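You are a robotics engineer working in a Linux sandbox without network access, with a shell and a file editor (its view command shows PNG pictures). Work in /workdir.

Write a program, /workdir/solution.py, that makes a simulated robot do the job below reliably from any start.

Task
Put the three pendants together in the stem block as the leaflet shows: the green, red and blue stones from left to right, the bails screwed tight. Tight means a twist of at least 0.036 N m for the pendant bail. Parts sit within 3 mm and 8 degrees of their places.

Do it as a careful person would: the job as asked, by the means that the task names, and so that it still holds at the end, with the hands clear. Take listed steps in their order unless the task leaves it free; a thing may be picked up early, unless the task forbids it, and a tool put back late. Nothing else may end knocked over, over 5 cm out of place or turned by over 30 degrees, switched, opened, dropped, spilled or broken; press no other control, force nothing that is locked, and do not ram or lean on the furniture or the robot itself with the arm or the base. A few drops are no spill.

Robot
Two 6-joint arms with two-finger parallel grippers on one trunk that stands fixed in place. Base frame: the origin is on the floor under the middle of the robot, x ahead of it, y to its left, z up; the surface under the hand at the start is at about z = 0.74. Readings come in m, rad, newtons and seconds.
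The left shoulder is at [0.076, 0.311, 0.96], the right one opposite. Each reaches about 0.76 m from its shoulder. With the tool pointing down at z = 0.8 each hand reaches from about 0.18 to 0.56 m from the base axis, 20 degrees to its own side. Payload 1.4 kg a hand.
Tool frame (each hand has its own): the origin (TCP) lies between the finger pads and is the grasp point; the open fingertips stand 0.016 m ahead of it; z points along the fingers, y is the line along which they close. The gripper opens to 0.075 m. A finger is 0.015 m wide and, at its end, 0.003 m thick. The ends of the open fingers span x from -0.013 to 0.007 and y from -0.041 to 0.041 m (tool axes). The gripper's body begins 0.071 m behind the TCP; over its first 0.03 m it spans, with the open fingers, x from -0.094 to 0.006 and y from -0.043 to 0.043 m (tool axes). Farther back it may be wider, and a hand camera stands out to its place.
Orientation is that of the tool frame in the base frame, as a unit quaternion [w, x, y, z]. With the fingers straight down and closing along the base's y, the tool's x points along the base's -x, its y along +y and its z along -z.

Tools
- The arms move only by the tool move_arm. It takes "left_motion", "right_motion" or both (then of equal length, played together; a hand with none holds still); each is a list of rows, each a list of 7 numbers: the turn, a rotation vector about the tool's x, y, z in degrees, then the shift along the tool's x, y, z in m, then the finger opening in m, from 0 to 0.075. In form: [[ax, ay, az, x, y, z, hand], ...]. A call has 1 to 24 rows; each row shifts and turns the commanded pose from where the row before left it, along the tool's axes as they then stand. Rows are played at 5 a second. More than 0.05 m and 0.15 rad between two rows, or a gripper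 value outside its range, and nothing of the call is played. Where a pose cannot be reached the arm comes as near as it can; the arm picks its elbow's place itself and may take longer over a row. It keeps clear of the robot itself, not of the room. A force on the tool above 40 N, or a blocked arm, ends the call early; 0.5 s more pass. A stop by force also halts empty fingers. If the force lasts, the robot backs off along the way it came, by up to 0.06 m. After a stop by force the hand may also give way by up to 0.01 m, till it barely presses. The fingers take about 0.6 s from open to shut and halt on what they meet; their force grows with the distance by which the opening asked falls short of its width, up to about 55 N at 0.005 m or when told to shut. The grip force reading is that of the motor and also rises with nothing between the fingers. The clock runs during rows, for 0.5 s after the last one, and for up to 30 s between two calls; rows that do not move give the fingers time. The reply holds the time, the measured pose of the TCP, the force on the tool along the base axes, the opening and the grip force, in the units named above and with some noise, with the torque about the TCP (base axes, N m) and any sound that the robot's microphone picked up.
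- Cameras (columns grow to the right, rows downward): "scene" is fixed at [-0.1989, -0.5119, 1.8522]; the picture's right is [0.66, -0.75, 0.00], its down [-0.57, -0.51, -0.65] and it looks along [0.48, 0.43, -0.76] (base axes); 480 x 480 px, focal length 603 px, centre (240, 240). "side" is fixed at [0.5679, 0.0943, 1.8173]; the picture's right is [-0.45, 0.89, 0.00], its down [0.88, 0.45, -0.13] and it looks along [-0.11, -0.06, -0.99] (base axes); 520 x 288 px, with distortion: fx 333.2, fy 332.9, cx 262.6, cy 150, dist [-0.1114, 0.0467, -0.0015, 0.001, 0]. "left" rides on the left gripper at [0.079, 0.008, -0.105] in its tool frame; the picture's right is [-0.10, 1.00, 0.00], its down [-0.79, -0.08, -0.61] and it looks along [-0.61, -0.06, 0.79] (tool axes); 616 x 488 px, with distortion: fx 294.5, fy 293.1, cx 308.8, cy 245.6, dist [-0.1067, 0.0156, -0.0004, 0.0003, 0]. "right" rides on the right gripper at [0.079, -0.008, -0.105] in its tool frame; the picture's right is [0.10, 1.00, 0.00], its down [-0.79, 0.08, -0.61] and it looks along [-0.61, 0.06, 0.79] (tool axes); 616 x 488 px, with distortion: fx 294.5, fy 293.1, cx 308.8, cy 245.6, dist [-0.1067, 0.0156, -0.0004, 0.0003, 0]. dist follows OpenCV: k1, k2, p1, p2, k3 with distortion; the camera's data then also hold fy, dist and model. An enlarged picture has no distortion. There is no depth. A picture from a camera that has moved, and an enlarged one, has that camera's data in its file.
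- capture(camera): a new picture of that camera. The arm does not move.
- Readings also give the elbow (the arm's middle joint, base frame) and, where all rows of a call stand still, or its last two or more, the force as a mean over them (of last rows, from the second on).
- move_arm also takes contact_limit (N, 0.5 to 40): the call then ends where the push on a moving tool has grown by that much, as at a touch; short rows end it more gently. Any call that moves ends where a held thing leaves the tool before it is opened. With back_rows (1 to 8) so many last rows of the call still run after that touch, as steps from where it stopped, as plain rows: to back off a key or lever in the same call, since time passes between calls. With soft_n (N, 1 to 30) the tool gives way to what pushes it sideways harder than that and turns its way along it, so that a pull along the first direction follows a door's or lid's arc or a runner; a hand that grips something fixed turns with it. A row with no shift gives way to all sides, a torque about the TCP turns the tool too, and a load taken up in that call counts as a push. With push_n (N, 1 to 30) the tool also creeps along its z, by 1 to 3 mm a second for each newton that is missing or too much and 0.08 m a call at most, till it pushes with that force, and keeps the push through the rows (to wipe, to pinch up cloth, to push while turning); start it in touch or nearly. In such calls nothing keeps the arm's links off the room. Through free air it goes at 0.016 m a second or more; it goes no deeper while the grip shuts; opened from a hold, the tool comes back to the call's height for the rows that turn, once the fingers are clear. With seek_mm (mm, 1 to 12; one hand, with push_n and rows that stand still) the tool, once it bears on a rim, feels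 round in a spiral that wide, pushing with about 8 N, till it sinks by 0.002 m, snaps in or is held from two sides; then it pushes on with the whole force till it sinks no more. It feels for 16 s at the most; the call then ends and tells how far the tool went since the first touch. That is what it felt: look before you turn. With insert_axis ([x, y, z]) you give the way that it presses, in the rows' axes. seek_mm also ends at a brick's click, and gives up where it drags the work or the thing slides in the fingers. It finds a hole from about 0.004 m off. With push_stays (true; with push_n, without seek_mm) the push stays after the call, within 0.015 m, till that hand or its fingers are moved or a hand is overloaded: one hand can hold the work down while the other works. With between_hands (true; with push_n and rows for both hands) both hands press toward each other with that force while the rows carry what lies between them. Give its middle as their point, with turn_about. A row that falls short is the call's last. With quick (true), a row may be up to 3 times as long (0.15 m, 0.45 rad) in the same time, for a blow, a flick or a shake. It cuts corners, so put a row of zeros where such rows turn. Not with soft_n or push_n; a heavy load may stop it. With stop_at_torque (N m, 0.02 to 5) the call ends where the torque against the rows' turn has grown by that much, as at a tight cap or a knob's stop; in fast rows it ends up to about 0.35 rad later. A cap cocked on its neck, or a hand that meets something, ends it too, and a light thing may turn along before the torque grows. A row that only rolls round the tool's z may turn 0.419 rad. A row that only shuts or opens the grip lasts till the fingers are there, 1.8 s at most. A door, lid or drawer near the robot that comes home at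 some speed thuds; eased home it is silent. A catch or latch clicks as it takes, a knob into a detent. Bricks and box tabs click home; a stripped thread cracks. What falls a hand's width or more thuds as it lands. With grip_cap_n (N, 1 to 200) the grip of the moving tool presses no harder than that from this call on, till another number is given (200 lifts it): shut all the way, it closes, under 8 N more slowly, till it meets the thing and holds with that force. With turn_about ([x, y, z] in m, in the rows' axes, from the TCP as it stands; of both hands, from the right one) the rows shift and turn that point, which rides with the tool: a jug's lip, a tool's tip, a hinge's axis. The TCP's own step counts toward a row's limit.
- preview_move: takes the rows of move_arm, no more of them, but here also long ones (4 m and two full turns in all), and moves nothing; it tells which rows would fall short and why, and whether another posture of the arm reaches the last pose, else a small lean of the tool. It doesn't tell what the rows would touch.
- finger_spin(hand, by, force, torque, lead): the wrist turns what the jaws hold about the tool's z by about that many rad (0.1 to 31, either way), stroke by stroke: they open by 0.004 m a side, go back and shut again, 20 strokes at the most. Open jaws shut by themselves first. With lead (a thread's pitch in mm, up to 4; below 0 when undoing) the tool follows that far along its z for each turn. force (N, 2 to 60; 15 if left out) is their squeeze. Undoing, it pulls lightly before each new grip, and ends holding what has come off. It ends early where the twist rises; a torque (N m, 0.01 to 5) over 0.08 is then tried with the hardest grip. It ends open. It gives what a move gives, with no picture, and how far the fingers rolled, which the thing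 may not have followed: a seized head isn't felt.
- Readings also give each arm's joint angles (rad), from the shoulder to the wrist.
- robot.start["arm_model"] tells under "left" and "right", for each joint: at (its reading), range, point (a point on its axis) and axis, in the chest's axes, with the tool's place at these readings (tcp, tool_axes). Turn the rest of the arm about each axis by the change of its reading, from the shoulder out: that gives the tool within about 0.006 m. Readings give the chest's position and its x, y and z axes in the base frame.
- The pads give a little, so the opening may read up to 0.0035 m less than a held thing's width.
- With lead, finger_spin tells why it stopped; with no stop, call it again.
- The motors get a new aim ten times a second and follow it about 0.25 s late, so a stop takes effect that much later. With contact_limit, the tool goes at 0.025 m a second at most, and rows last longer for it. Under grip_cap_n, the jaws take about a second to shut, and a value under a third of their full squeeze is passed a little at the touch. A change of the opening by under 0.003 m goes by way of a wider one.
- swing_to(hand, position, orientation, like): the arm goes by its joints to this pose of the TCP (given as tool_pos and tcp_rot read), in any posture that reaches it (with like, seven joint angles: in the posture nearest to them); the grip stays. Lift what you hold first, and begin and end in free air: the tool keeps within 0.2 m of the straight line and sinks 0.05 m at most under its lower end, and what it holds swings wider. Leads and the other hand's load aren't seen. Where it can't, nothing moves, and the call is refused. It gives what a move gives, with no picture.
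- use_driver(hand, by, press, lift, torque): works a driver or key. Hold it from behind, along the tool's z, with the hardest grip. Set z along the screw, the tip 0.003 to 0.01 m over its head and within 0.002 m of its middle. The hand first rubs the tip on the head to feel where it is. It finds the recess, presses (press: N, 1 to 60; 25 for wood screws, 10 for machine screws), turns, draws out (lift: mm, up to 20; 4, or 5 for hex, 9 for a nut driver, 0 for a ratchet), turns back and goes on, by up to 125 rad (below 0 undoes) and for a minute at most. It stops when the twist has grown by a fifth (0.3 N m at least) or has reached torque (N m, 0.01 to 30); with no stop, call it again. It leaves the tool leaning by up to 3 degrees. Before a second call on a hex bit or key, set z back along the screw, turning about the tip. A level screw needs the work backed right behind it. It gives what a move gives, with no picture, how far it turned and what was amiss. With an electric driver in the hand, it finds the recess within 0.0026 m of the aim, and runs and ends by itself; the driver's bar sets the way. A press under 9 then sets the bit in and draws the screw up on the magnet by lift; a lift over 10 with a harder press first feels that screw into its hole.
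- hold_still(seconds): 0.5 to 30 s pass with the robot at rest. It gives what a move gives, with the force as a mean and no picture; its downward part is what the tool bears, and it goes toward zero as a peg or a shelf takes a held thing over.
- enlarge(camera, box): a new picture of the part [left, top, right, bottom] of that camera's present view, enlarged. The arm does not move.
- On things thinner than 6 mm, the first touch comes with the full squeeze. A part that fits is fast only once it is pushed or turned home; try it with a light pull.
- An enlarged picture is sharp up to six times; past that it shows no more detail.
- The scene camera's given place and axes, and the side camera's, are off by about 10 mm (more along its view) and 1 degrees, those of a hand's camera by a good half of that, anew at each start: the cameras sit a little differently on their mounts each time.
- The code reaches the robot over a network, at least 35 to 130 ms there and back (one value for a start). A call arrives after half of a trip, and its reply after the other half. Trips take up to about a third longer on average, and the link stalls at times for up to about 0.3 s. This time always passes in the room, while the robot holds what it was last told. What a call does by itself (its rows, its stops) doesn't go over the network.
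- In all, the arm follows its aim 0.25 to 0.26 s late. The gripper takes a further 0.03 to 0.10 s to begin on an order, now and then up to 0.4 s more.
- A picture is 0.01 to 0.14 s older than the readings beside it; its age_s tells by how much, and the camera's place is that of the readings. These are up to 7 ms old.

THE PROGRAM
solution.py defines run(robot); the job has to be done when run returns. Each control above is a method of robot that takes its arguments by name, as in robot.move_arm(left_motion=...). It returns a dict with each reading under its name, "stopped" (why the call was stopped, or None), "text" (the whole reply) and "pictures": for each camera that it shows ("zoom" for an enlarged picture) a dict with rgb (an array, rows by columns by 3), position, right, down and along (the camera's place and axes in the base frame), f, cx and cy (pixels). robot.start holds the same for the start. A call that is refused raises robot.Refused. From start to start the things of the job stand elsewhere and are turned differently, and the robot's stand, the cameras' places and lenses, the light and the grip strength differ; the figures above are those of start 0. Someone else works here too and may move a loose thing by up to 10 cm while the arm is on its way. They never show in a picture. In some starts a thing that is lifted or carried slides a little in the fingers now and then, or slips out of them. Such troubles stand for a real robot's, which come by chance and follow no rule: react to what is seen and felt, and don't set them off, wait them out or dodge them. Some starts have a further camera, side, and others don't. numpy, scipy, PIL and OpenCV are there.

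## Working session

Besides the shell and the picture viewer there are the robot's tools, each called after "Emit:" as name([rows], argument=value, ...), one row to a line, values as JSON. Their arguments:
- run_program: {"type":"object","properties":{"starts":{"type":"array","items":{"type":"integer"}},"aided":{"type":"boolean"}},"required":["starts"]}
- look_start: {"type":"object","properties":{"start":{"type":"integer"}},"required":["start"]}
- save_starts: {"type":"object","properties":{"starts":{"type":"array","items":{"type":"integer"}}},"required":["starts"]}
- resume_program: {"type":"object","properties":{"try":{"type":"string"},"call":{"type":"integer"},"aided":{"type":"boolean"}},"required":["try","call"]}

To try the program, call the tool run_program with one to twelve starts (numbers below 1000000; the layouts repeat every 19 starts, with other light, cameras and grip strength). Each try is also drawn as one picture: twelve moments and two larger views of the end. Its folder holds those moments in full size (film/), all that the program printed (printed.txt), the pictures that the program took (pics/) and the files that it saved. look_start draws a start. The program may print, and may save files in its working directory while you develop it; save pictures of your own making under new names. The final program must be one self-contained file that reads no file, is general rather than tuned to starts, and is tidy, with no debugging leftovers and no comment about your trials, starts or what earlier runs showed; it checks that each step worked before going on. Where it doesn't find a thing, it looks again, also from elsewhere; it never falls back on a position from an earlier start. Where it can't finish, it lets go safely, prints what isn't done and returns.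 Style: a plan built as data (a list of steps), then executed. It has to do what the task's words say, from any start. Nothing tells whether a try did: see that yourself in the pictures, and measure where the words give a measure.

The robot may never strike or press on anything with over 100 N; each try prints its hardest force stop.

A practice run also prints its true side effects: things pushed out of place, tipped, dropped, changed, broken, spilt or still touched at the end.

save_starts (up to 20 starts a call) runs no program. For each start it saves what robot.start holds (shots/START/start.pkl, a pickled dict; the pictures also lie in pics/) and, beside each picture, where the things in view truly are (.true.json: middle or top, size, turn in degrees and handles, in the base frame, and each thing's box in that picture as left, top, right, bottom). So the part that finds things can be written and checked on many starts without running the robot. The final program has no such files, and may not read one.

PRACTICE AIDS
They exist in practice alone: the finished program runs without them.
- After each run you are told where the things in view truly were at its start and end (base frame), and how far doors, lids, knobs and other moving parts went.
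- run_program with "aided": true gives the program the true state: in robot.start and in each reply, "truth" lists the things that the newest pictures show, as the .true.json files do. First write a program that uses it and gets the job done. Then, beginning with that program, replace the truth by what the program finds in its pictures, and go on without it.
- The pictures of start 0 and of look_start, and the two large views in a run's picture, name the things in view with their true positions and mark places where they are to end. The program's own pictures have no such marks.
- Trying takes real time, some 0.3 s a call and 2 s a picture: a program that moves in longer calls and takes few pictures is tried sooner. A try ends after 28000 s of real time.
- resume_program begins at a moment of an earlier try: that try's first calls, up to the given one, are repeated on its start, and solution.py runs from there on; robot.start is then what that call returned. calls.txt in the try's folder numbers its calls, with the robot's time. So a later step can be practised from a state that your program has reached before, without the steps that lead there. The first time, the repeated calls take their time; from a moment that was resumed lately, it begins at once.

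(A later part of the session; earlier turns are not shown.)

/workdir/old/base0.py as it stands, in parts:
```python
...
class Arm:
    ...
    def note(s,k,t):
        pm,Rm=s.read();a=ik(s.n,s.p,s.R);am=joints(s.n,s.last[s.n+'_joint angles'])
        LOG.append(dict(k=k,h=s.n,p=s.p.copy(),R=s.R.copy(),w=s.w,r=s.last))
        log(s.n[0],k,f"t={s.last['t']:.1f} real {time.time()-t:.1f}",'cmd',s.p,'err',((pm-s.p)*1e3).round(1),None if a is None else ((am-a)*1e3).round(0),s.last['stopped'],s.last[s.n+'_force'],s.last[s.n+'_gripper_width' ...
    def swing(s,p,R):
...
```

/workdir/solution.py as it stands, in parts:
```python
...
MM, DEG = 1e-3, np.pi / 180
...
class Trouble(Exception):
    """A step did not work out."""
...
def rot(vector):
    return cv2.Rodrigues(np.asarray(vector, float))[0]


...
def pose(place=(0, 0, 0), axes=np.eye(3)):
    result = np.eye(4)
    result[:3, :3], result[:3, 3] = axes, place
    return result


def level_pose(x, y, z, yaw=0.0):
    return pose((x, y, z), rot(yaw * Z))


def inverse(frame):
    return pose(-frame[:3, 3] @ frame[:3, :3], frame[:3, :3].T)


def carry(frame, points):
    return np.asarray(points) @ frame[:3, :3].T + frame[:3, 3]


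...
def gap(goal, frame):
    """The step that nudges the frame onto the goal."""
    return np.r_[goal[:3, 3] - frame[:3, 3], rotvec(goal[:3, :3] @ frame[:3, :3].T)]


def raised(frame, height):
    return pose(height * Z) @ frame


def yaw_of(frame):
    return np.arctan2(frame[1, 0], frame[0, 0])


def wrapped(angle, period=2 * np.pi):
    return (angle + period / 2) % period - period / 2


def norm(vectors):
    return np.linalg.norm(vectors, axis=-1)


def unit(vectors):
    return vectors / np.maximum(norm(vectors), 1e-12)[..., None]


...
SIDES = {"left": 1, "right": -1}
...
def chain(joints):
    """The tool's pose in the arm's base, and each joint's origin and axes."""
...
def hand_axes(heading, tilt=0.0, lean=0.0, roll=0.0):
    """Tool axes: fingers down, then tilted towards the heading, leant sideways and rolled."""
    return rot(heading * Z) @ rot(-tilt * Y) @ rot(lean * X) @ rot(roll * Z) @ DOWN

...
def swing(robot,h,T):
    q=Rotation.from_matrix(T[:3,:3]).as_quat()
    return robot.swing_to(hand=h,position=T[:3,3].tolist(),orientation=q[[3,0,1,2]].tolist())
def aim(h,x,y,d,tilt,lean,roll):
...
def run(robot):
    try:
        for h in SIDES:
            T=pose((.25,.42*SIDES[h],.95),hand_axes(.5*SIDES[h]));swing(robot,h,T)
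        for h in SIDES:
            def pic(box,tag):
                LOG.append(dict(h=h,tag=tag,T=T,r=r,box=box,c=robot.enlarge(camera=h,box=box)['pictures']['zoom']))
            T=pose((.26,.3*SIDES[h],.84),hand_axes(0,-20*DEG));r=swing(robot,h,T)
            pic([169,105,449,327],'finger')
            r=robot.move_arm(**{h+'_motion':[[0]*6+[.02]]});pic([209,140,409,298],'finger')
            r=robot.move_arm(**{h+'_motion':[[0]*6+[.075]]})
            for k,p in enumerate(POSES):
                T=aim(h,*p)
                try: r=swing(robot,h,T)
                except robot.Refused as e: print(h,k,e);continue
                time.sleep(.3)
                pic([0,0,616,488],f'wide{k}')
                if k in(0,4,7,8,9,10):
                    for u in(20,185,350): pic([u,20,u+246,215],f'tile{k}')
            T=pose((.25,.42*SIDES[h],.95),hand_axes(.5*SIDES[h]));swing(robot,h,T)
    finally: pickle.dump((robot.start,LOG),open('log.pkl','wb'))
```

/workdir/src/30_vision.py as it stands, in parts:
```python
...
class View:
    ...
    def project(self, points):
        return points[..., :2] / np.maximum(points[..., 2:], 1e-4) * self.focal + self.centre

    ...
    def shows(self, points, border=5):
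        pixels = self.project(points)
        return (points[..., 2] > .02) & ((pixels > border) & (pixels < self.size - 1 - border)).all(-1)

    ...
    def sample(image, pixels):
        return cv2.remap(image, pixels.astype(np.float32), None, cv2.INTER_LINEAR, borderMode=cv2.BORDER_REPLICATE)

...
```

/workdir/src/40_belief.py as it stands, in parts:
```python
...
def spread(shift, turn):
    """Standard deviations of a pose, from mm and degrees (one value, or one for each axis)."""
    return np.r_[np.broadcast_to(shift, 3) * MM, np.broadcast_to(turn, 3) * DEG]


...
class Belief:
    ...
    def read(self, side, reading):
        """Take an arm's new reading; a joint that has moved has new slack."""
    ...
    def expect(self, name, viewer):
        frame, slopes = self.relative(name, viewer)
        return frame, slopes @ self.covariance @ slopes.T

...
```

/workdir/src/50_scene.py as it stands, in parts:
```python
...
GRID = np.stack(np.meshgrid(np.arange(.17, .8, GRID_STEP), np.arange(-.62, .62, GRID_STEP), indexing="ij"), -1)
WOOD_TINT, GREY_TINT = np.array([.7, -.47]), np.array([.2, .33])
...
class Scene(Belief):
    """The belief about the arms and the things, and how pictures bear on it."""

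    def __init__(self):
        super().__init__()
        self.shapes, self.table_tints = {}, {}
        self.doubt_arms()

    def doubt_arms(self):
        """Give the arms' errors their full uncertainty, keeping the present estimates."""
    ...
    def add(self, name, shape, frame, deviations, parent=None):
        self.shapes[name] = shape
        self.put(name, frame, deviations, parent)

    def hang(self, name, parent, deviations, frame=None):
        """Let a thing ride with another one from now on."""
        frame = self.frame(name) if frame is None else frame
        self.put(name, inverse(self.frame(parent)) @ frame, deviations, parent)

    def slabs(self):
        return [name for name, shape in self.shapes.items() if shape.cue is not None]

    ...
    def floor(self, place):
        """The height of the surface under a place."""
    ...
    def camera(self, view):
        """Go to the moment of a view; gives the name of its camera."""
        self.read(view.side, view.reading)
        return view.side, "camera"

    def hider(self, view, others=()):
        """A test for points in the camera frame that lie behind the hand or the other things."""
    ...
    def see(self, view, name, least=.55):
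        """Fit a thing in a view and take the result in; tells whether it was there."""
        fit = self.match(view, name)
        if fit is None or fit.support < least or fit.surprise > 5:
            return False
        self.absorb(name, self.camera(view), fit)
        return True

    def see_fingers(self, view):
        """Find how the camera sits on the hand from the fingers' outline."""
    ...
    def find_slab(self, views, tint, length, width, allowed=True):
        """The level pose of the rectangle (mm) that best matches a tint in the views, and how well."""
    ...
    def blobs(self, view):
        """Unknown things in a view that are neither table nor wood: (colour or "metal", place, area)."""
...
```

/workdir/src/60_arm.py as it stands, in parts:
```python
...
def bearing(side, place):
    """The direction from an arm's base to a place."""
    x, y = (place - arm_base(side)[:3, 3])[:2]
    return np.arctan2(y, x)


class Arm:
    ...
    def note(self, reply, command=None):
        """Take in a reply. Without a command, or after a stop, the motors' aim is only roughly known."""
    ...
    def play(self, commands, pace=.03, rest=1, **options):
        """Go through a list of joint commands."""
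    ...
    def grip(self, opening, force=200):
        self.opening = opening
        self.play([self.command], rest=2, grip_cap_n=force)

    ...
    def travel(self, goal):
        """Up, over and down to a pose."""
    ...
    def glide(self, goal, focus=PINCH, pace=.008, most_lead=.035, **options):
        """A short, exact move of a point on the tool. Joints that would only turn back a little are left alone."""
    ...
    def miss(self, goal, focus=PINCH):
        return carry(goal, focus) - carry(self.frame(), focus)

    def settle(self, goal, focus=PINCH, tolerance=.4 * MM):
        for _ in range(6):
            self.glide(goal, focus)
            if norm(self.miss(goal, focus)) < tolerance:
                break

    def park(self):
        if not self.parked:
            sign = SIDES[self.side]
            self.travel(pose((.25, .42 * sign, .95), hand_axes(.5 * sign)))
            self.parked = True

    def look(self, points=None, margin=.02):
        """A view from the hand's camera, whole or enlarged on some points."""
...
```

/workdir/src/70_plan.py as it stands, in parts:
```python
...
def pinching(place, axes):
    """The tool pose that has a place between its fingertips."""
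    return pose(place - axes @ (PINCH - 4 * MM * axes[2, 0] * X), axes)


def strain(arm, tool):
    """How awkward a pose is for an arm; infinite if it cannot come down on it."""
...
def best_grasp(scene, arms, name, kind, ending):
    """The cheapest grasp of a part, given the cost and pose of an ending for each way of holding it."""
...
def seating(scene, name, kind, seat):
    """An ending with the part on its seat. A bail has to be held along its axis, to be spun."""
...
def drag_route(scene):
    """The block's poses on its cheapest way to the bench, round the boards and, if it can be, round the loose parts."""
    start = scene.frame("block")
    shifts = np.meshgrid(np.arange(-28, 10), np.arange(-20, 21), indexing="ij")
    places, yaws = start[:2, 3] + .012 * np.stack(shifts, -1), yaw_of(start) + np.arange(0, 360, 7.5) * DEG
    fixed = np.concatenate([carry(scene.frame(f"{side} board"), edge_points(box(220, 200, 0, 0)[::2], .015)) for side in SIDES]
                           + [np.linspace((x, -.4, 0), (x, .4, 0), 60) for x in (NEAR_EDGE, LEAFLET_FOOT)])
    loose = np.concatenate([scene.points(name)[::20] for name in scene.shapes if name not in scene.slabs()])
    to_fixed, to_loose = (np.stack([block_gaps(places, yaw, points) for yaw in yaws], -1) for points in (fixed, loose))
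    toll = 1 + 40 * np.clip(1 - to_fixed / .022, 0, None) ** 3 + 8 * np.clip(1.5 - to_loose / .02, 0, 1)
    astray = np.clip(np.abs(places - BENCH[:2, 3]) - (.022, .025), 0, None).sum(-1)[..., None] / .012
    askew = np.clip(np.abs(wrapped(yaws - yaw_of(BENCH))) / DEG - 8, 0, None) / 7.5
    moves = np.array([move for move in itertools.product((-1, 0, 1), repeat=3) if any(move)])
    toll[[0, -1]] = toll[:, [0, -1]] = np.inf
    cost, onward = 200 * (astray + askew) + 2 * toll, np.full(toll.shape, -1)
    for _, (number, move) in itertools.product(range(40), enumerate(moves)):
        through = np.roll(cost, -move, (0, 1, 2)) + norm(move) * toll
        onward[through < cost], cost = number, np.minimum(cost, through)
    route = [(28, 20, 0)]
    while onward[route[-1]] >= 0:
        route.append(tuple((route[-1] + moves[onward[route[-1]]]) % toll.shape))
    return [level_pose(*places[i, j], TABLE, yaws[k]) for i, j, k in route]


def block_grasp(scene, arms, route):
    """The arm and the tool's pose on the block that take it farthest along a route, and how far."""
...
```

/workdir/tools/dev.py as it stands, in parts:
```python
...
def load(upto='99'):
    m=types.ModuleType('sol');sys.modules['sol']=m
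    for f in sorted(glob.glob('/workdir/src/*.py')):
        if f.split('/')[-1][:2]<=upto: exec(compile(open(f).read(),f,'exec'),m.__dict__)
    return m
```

```bash
cd /workdir && cat >> src/50_scene.py <<'E'

    def plate_vote(self, view):
        """Positive if a view shows the block's plate at its front or a bare back; negative for the reverse."""
        block = self.expect("block", self.camera(view))[0]
        hidden, vote = self.hider(view, [name for name in self.shapes if name != "block"]), 0
        for sign in (1, -1):
            face = np.array([(x, -27.5 * sign, 10) for x in range(-30, 31, 5)]) * MM
            points = carry(block, face)
            points = points[view.shows(points) & ~hidden(points)]
            if len(points) > 5 and -sign * unit(inverse(block)[:3, 3] - face.mean(0))[1] > .25:
                vote += sign * (2 * np.mean(view.sample(view.tones, view.project(points)[None])[..., 2] < -.9) - 1)
        return vote
E
cat > src/80_job.py <<'E'


# ---------------------------------------------------------------- the steps of the job

@dataclass(frozen=True)
class Part:
    name: str
    kind: Kind
    slot: int             # which socket it belongs to
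    label: str = "metal"  # its colour
    home: tuple = None    # the board on which it is laid out, and its row and height there in mm


# Places to look at, for the left arm: x, y, distance, and the hand's tilt, lean and roll.
LOOKOUTS = [(.53, .28, .32, 25, 0, 0), (.53, .27, .2, 10, 25, 70), (.44, .25, .12, 0, 0, 0), (.53, .27, .2, 30, -25, -70),
            (.64, .3, .25, 35, 0, 0), (.6, .04, .25, 40, 0, 0), (.48, .02, .3, 30, 0, 0), (.46, .05, .18, 20, -20, 60),
            (.44, .06, .17, 20, 15, -60), (.34, .05, .24, 12, 0, 0)]


def lookout(side, x, y, distance, tilt, lean, roll):
    sign = SIDES[side]
    place = np.array([x, sign * y, TABLE + .01])
    axes = hand_axes(bearing(side, place), tilt * DEG, sign * lean * DEG, sign * roll * DEG)
    return pose(place - distance * axes[:, 2], axes)


class Job:
    def __init__(self, robot):
        self.robot, self.scene = robot, Scene()
        self.arms = [Arm(robot, self.scene, side) for side in SIDES]
        self.mounted = []

    def use(self, arm):
        """Get the other arm out of the way."""
        for other in self.arms:
            if other is not arm:
                other.park()
        return arm

    def observe(self, arm, *names, margin=.025):
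        """Look at some things and what is round them; tells which of them were seen."""
        scene = self.scene
        view = arm.look(np.concatenate([scene.points(name) for name in names]), margin)
        for name in scene.slabs():
            if name not in names:
                scene.see(view, name)
        return [name for name in names if scene.see(view, name)]

    # ---- finding things

    def survey(self):
        """Find the boards and the block, and learn the arms' errors from seeing them from many sides."""
        scene, fingers, self.views = self.scene, [], []
        for arm in self.arms:
            arm.park()
        for arm in self.arms:
            self.use(arm).swing(pose((.26, .3 * SIDES[arm.side], .84), hand_axes(0, -20 * DEG)))
            fingers.append(arm.look(carry(arm.frame(), box(10, 90, -25, 16)), .015))
            if not scene.see_fingers(fingers[-1]):
                raise Trouble(f"the {arm.side} camera does not show the fingers")
            for aim in LOOKOUTS:
                arm.swing(lookout(arm.side, *aim))
                self.views.append(arm.look())
        for side, sign in SIDES.items():
            own = [view for view in self.views if view.side == side]
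            frame, _ = scene.find_slab(own[:1], WOOD_TINT, 220, 200, GRID[..., 1] * sign > .08)
            scene.add(f"{side} board", BOARDS[side], frame, spread((25, 25, 0), (0, 0, 8)))
            if sum([scene.see(view, f"{side} board") for view in own]) < 3:
                raise Trouble(f"the {side} board is not to be seen")
        scene.add("block", BLOCK, scene.find_slab(self.views, GREY_TINT, 220, 58)[0], np.zeros(6))
        scene.doubt_arms()
        for name in scene.slabs():
            scene.hang(name, None, spread((25, 25, 0), (0, 0, 8)))
        for view in fingers:
            scene.see_fingers(view)
        for view in self.views:
            for name in sorted(scene.slabs(), key=lambda name: name != f"{view.side} board"):
                scene.see(view, name)
        if sum(scene.plate_vote(view) for view in self.views) < 0:
            scene.values["block"] = scene.values["block"] @ level_pose(0, 0, 0, np.pi)

    def take_stock(self, parts):
        for part in parts:
            if part.home:
                board, row, height = part.home
                frame = level_pose(SLOTS[part.slot] * MM, row * MM, height * MM)
                self.scene.add(part.name, part.kind.shape, frame, spread((.8, .8, .3), 1.5), board)
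        self.find([part for part in parts if not part.home], self.views)

    def sweep(self):
        for arm in self.arms:
            for aim in LOOKOUTS:
                self.use(arm).travel(lookout(arm.side, *aim))
                yield arm.look()

    def find(self, parts, views=()):
        """Find loose parts in the given views, and else in new ones from all round."""
        missing, tried = list(parts), []
        for part in parts:
            self.scene.shapes.pop(part.name, None)
        for view in itertools.chain(views, self.sweep()):
            for label, place, area in self.scene.blobs(view):
                alike = [part for part in missing if part.label == label and part.kind.area[0] < area / MM ** 2 < part.kind.area[1]]
                if alike and all(norm(place - other) > .015 for other in tried) and (label != "metal" or place[0] < LEAFLET_FOOT):
                    if self.identify(alike[0], place):
                        missing.remove(alike[0])
                    else:
                        tried.append(place)
            if not missing:
                return
        raise Trouble("not found: " + ", ".join(part.name for part in missing))

    def go_over(self, place, turn=0.0):
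        """Bring the handier arm's camera over a place; None if neither gets there."""
        options = [(arm, pinching(place, hand_axes(bearing(arm.side, place) + turn, tilt * DEG)))
                   for arm in self.arms for tilt in range(0, 60, 10)]
        arm, tool = min(options, key=lambda option: strain(*option))
        if strain(arm, tool) == np.inf:
            return None
        self.use(arm).travel(raised(tool, .075))
        return arm

    def identify(self, part, place):
        """Look closely at a place, and enter the part in the scene if it lies there."""
        scene, kind, arm = self.scene, part.kind, self.go_over(place)
        if arm is None:
            return False
        view = arm.look(place[None], .045)
        for name in scene.slabs():
            scene.see(view, name)
        spots = [spot for label, spot, area in scene.blobs(view) if label == part.label and area > kind.area[0] * MM ** 2]
        if not spots:
            return False
        spot, eye = min(spots, key=lambda spot: norm(spot - place)), scene.frame(arm.eye)[:3, 3]
        fits = []
        for height, tip, roll in kind.rests:
            for yaw in range(0, 360, 30) if tip == 90 else range(0, 180, 30) if kind in (STEM, BAIL) else [0]:
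                middle = eye + (spot - eye) * (scene.floor(spot) + height * MM - eye[2]) / (spot[2] - eye[2])
                frame = pose(middle, rot(yaw * DEG * Z) @ rot(tip * DEG * Y) @ rot(roll * DEG * Z))
                scene.add(part.name, kind.shape, frame, spread((3, 3, 3), (12, 12, 12) if tip == 90 else (2, 2, 12)))
                fit = scene.match(view, part.name)
                if fit:
                    fits.append((fit.support - .02 * fit.surprise, scene.frame(arm.eye) @ fit.frame))
        merit, frame = max(fits, key=lambda fit: fit[0], default=(0, None))
        if merit > .6 and all(norm(gap(frame, scene.frame(other))[:3]) > .009 for other in scene.shapes if other != part.name):
            scene.add(part.name, kind.shape, frame, spread(2, 4))
            if scene.see(view, part.name):
                return True
        del scene.shapes[part.name]
        return False

    # ---- the block

    def bring_block(self):
        """Slide the block to where both hands can work over it, with its plate towards the robot."""
        scene = self.scene
        for _ in range(8):
            route = drag_route(scene)
            if len(route) < 3:
                return
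            arm, hold, count = block_grasp(scene, self.arms, route)
            self.use(arm).opening = 70 * MM
            arm.travel(raised(route[0] @ hold, HOVER))
            for height in (.02, 0):
                self.observe(arm, "block", margin=0)
                arm.settle(raised(scene.frame("block") @ hold, height), tolerance=MM)
            arm.grip(0)
            scene.hang("block", arm.tool, spread(1, .5))
            hold = inverse(scene.values["block"])
            for frame in route[1:count]:
                arm.glide(frame @ hold, pace=.012, most_lead=.08, rest=0)
            here = scene.frame("block")
            scene.hang("block", None, spread((6, 6, 0), (0, 0, 4)), level_pose(*here[:2, 3], TABLE, yaw_of(here)))
            arm.play([arm.reading.joints])
            arm.grip(70 * MM)
            arm.glide(raised(arm.frame(), .09), pace=.02)
            self.observe(arm, "block")
        raise Trouble("the block does not get to its place")

    # ---- the parts

    def seat(self, part):
        """Where a part belongs, as things stand."""
        if part.kind is STEM:
            return self.scene.frame("block") @ level_pose(SLOTS[part.slot] * MM, 0, STEM.seat)
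        return self.scene.frame(self.stack(part)[0]) @ level_pose(0, 0, part.kind.seat - STEM.seat)

    def stack(self, part):
        return [other.name for other in self.mounted if other.slot == part.slot and other != part]

    def pick(self, part, grasp):
        scene, arm, kind = self.scene, self.use(grasp.arm), part.kind

        def goal(height):
            return raised(pinching(carry(scene.frame(part.name), kind.grip * Z), grasp.axes), height)
        arm.opening = grasp.opening
        arm.travel(goal(HOVER))
        if not self.observe(arm, part.name, margin=.04):
            raise Trouble(f"the {part.name} is not where it was")
        for height in (.016, 0):
            arm.settle(goal(height), tolerance=.7 * MM)
            self.observe(arm, part.name)
        if norm(arm.miss(goal(0))) > .7 * MM:
            arm.settle(goal(0), tolerance=.5 * MM)
        before = inverse(arm.frame()) @ scene.frame(part.name)
        arm.grip(0, kind.squeeze)
        before[1, 3] -= carry(before, kind.grip * Z)[1]
        scene.put(part.name, before, spread((.7, .4, .5), 2), arm.tool)
        arm.glide(raised(arm.frame(), HOVER))
        if not -4 * MM < arm.reading.opening - kind.width < 2.5 * MM or not self.observe(arm, part.name, margin=.012):
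            raise Trouble(f"the {part.name} is not in the fingers")

    def insert(self, part, grasp):
        scene, arm, kind = self.scene, grasp.arm, part.kind
        entry = (BLOCK_TOP if kind is STEM else PIN_TIP) - kind.seat - kind.mouth

        def goal(height):
            seat, held = self.seat(part), scene.values[part.name]
            yaw = yaw_of(inverse(seat) @ grasp.end @ held)
            yaw -= wrapped(yaw, np.pi / 2) * (kind is STEM)
            return seat @ level_pose(0, 0, entry + height, yaw) @ inverse(held), carry(held, kind.mouth * Z)
        arm.travel(goal(.028)[0])
        for height in (.012, .005, .002, .002, .002):
            self.observe(arm, part.name, *self.stack(part))
            if height == .002 and norm(arm.miss(*goal(height))) < .5 * MM:
                break
            arm.settle(*goal(height))
        arm.glide(*goal(-.004), pace=.002)
        self.observe(arm, part.name, *self.stack(part))
        if kind is BAIL:
            return
        arm.glide(*goal(kind.let_go - entry), pace=.004)
        self.observe(arm, part.name, *self.stack(part))
        here = scene.frame(part.name)
        arm.grip(kind.width + 8 * MM)
        seat = self.seat(part)
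        scene.hang(part.name, "block" if kind is STEM else self.stack(part)[0], spread((.6, .6, 1), 2),
                   seat @ level_pose(0, 0, 0, yaw_of(inverse(seat) @ here)))
        arm.glide(raised(arm.frame(), HOVER))
        self.observe(arm, part.name, *self.stack(part))

    def mount(self, part):
        grasp = best_grasp(self.scene, self.arms, part.name, part.kind, seating(self.scene, part.name, part.kind, self.seat(part)))
        if grasp is None:
            raise Trouble(f"no hand can take the {part.name}")
        self.pick(part, grasp)
        self.insert(part, grasp)
        if part.kind is BAIL:
            arm = grasp.arm
            arm.note(self.robot.finger_spin(hand=arm.side, by=20, force=10, torque=.05, lead=1))
            arm.opening = arm.reading.opening
            arm.look(self.scene.points(part.name))
            arm.glide(raised(arm.frame(), HOVER))
            self.scene.hang(part.name, self.stack(part)[0], spread(1, (2, 2, 40)), self.seat(part))
            self.observe(arm, part.name, *self.stack(part))
        self.mounted.append(part)

    def rest(self):
        for arm in self.arms:
            arm.park()
E
cat > src/90_run.py <<'E'


# ---------------------------------------------------------------- the plan

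def three(name, kind, home=None):
    return [Part(f"{place} {name}", kind, slot, home=home) for slot, place in enumerate(("left", "middle", "right"))]


PARTS = [*three("stem", STEM, ("left board", 65, 34)),
         *three("lower dome", LOWER_DOME, ("left board", 0, 25.6)),
         *[Part(f"{colour} stone", STONE, slot, colour) for slot, colour in enumerate(("green", "red", "blue"))],
         *three("upper dome", UPPER_DOME, ("right board", 40.5, 27)),
         *three("bail", BAIL)]

PLAN = [("look round", Job.survey),
        ("find the parts", Job.take_stock, PARTS),
        ("bring the block near", Job.bring_block),
        *[(f"fit the {part.name}", Job.mount, part) for part in PARTS],
        ("take the hands away", Job.rest)]


def run(robot):
    job = Job(robot)
    for number, (_, step, *arguments) in enumerate(PLAN):
        try:
            step(job, *arguments)
        except (Trouble, robot.Refused) as trouble:
            print(f"Stopped, since {trouble}. Not done: " + "; ".join(title for title, *_ in PLAN[number:]))
            return
E
cat > tools/wrap.py <<'E'


# ======== development wrapper
import pickle, traceback, sys
np.set_printoptions(precision=1, suppress=True, linewidth=220)
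TXT, REPLIES, HOOK = [], [], {}
def log(*a): TXT.append(f"{len(REPLIES)+OFFSET:4d} " + " ".join(str(x) for x in a))
def mm(v): return (np.asarray(v) * 1e3).round(1)
class Recorder:
    def __init__(s, robot): s._r = robot; s.start = robot.start; s.Refused = robot.Refused
    def __getattr__(s, n):
        def call(**k):
            try: r = getattr(s._r, n)(**k)
            except s.Refused as e: log("REFUSED", n, e); raise
            q = dict(r); q["pictures"] = {c: {a: b for a, b in p.items() if a != "rgb"} for c, p in r.get("pictures", {}).items()}
            REPLIES.append((n, k, q))
            t = r.get("text", "")
            if n not in ("move_arm", "enlarge", "swing_to") or r.get("stopped") or "sound" in t.lower():
                log("!!", n, r.get("stopped"), " | ".join(l for l in t.split("\n") if not l.startswith(("left_", "right_", "chest"))))
            return r
        return call
def patch(cls, name, after=None, before=None):
    f = getattr(cls, name)
    def g(*a, **k):
        if before: before(*a, **k)
        r = f(*a, **k)
        if after: after(r, *a, **k)
        return r
    setattr(cls, name, g)
def tiltof(T): return round(np.arccos(np.clip(T[2, 2], -1, 1)) / DEG, 1)
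_match = Scene.match
def match(s, view, name):
    exp = s.expect(name, s.camera(view))[0]; f = _match(s, view, name)
    if f is not None and sys._getframe(1).f_code.co_name == "see":
        R = s.frame(s.camera(view))[:3, :3]; g = gap(f.frame, exp)
        log(f"    fit {name}: sup {f.support:.2f} sur {f.surprise:.1f} d", mm(R @ g[:3]), (R @ g[3:] / DEG).round(1), "" if f.support >= .55 and f.surprise <= 5 else "REJ")
        if "fit" in HOOK: HOOK["fit"](s, view, name, exp, f)
    elif f is None and name not in s.slabs() and sys._getframe(1).f_code.co_name == "see": log(f"    fit {name}: none")
    return f
Scene.match = match
def _glide(r, s, goal, focus=PINCH, **k):
    log(f"  glide {s.side[0]} miss", mm(s.miss(goal, focus)), (gap(goal, s.frame())[3:] / DEG).round(1), "z", mm(carry(s.frame(), focus)[2] - TABLE), "lead", mm(s.reading.lead).round().astype(int), "F", REPLIES[-1][2].get(s.side + "_force"))
patch(Arm, "glide", _glide)
patch(Arm, "travel", lambda r, s, goal, **k: log(f"  travel {s.side[0]}", mm(goal[:3, 3]), "tilt", round(180 - tiltof(goal)), "miss", mm(s.miss(goal)), "w", mm(s.reading.opening)))
patch(Arm, "grip", lambda r, s, *a, **k: log(f"  grip {s.side[0]}", a, "->", mm(s.reading.opening), REPLIES[-1][2].get(s.side + "_grip_force")))
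def _obs(r, s, arm, *names, **k):
    for n in names:
        if n in s.scene.shapes:
            v = s.scene.values[n]; log(f"   = {n} in {s.scene.parents[n]}", mm(v[:3, 3]), "axis", (np.arcsin(v[:2, 2]) / DEG).round(1), "yaw", round(yaw_of(v) / DEG, 1))
patch(Job, "observe", _obs)
patch(Job, "identify", lambda r, s, part, place: log("identify", part.name, mm(place), r, *((mm(s.scene.frame(part.name)[:3, 3]), tiltof(s.scene.frame(part.name))) if r else ())))
_init = Trouble.__init__
def tinit(s, *a): log("TROUBLE", *a); _init(s, *a)
Trouble.__init__ = tinit
class Saver(pickle.Pickler):
    def persistent_id(s, o):
        if isinstance(o, Recorder): return ("robot",)
        if isinstance(o, View): return ("view",)
        if isinstance(o, Part): return ("part", o.name)
        if isinstance(o, type) and globals().get(o.__name__) is o: return ("class", o.__name__)
        if isinstance(o, Shape): return ("shape", [k for k, v in SHAPES.items() if v is o][0])
SHAPES = dict(BOARDS, block=BLOCK, **{p.name: p.kind.shape for p in PARTS})
def load_state(path, robot):
    class Loader(pickle.Unpickler):
        def persistent_load(s, i):
            return robot if i[0] == "robot" else None if i[0] == "view" else globals()[i[1]] if i[0] == "class" else SHAPES[i[1]] if i[0] == "shape" else [p for p in PARTS if p.name == i[1]][0]
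    return Loader(open(path, "rb")).load()
_run, OFFSET = run, 0
def run(robot):
    global OFFSET, Job
    rec = Recorder(robot); first = 0
    if RESUME:
        OFFSET, first, start, job = load_state(RESUME, rec); rec.start = start
        J = Job; Job = lambda robot: job
    def wrapped_step(k, title, step):
        def f(job, *a):
            global Job
            if RESUME: Job = J
            log("STEP", k, title, "t", next((r[2]["t"] for r in REPLIES[::-1] if "t" in r[2]), 0))
            start = dict(rec.start, pictures={c: dict(p, rgb=np.zeros((*p["rgb"].shape[:2], 0))) for c, p in rec.start["pictures"].items()})
            if "fit" not in HOOK: Saver(open(f"state{k:02d}.pkl", "wb")).dump((len(REPLIES) + OFFSET, k, start, job))
            return step(job, *a)
        return f
    PLAN[:] = [(t, wrapped_step(k, t, f), *a) for k, (t, f, *a) in enumerate(PLAN) if k >= first and (STEPS is None or k in STEPS)]
    t0 = time.process_time()
    try: _run(rec)
    except Exception: log(traceback.format_exc()); print(traceback.format_exc()[-600:])
    finally:
        log("END cpu", round(time.process_time() - t0))
        if "fit" not in HOOK:
            open("log.txt", "w").write("\n".join(TXT) + "\n"); pickle.dump((robot.start, REPLIES), open("log.pkl", "wb"))
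            for l in [l for l in TXT if "TROUBLE" in l][:6]: print(l[:110])
E
cat > tools/build.py <<'E'
import glob,sys
a=dict(x.split('=',1) for x in sys.argv[1:] if '=' in x)
s=''.join(open(f).read() for f in sorted(glob.glob('/workdir/src/*.py')))
if 'final' not in sys.argv:
    s+=f"\n\nRESUME = {a.get('resume')!r}\nSTEPS = {a.get('steps')}\n"+open('/workdir/tools/wrap.py').read()
    if 'extra' in a: s+=open(a['extra']).read()
compile(s,'solution.py','exec');open('/workdir/solution.py','w').write(s);print(len(s.split('\n')),'lines')
E
python tools/build.py steps='[0,1,2,3,6,9,12,15,18]'
```

```text
1370 lines
```

Emit:
run_program(starts=[1,9])

```text
start 1: the program ran to its end; ended at 286 s after 230 calls; force stops 0; side effects: none; picture: runs/013_start1/film.png
truly, at the start (base frame, m): stem block middle [0.535, 0.009, 0.75], turned -118.0 degrees; pendant stem middle [0.595, 0.34, 0.774], turned -90.0 degrees; pierced dome middle [0.53, 0.34, 0.765], turned -90.0 degrees; green stone bead middle [0.591, 0.152, 0.746], turned 122.0 degrees; pierced dome middle [0.554, -0.198, 0.767], turned -98.0 degrees; pendant stem middle [0.595, 0.27, 0.774], turned -90.0 degrees; pierced dome middle [0.53, 0.27, 0.765], turned -90.0 degrees; red stone bead middle [0.481, 0.4, 0.746], turned 105.0 degrees; pierced dome middle [0.544, -0.267, 0.767], turned -98.0 degrees; pendant stem middle [0.595, 0.2, 0.774], turned -90.0 degrees; pierced dome middle [0.53, 0.2, 0.765], turned -90.0 degrees; blue stone bead middle [0.555, 0.388, 0.746], turned -13.0 degrees; pierced dome middle [0.534, -0.336, 0.767], turned -98.0 degrees; pendant bail middle [0.506, -0.204, 0.761], turned 8.0 degrees; pendant bail middle [0.452, -0.214, 0.761], turned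 30.0 degrees; pendant bail middle [0.499, -0.287, 0.761], turned -120.0 degrees
truly, at the end (base frame, m): stem block middle [0.329, 0.011, 0.75], turned -95.0 degrees; pendant stem middle [0.353, 0.079, 0.767], turned -95.0 degrees; pierced dome middle [0.33, 0.081, 0.776], turned -141.0 degrees; pierced dome middle [0.554, -0.198, 0.767], turned -98.0 degrees; pendant stem middle [0.595, 0.27, 0.774], turned -90.0 degrees; pierced dome middle [0.53, 0.27, 0.765], turned -90.0 degrees; red stone bead middle [0.481, 0.4, 0.746], turned 105.0 degrees; pierced dome middle [0.544, -0.267, 0.767], turned -98.0 degrees; pendant stem middle [0.595, 0.2, 0.774], turned -90.0 degrees; pierced dome middle [0.53, 0.2, 0.765], turned -90.0 degrees; blue stone bead middle [0.555, 0.388, 0.746], turned -13.0 degrees; pierced dome middle [0.534, -0.336, 0.767], turned -98.0 degrees; pendant bail middle [0.506, -0.204, 0.761], turned 8.0 degrees; pendant bail middle [0.452, -0.214, 0.761], turned 30.0 degrees; pendant bail middle [0.499, -0.287, 0.761], turned -120.0 degrees; stone board middle [0.53, 0.27, 0.752], turned -90.0 degrees
Stopped, since no hand can take the green stone. Not done: fit the green stone; fit the left upper dome; fit the left bail; take the hands away
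 230 TROUBLE no hand can take the green stone

start 9: the program ran to its end; ended at 303 s after 224 calls; force stops 0; side effects: none; picture: runs/013_start9/film.png
truly, at the start (base frame, m): stem block middle [0.437, -0.021, 0.75], turned 148.0 degrees; pendant stem middle [0.595, 0.34, 0.774], turned -90.0 degrees; pierced dome middle [0.53, 0.34, 0.765], turned -90.0 degrees; green stone bead middle [0.655, 0.3, 0.746], turned -126.0 degrees; pierced dome middle [0.57, -0.18, 0.767], turned -90.0 degrees; pendant stem middle [0.595, 0.27, 0.774], turned -90.0 degrees; pierced dome middle [0.53, 0.27, 0.765], turned -90.0 degrees; red stone bead middle [0.523, -0.022, 0.746], turned 55.0 degrees; pierced dome middle [0.57, -0.25, 0.767], turned -90.0 degrees; pendant stem middle [0.595, 0.2, 0.774], turned -90.0 degrees; pierced dome middle [0.53, 0.2, 0.765], turned -90.0 degrees; blue stone bead middle [0.413, 0.183, 0.746], turned 171.0 degrees; pierced dome middle [0.57, -0.32, 0.767], turned -90.0 degrees; pendant bail middle [0.432, -0.183, 0.761], turned 46.0 degrees; pendant bail middle [0.408, -0.277, 0.752], turned -169.0 degrees; pendant bail middle [0.555, -0.379, 0.752], turned 152.0 degrees
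truly, at the end (base frame, m): stem block middle [0.356, -0.023, 0.75], turned 149.0 degrees; pendant stem middle [0.313, 0.066, 0.746], turned -132.0 degrees; pierced dome middle [0.324, 0.051, 0.75], turned -137.0 degrees; green stone bead middle [0.655, 0.3, 0.746], turned -126.0 degrees; pierced dome middle [0.57, -0.18, 0.767], turned -90.0 degrees; pendant stem middle [0.595, 0.271, 0.774], turned -90.0 degrees; pierced dome middle [0.53, 0.271, 0.765], turned -90.0 degrees; red stone bead middle [0.523, -0.022, 0.746], turned 55.0 degrees; pierced dome middle [0.57, -0.25, 0.767], turned -90.0 degrees; pendant stem middle [0.595, 0.201, 0.774], turned -90.0 degrees; pierced dome middle [0.53, 0.201, 0.765], turned -90.0 degrees; blue stone bead middle [0.413, 0.183, 0.746], turned 171.0 degrees; pierced dome middle [0.57, -0.32, 0.767], turned -90.0 degrees; pendant bail middle [0.432, -0.183, 0.761], turned 46.0 degrees; pendant bail middle [0.408, -0.277, 0.752], turned -169.0 degrees; pendant bail middle [0.555, -0.379, 0.752], turned 152.0 degrees
Stopped, since the green stone is not where it was. Not done: fit the green stone; fit the left upper dome; fit the left bail; take the hands away
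 224 TROUBLE the green stone is not where it was
```

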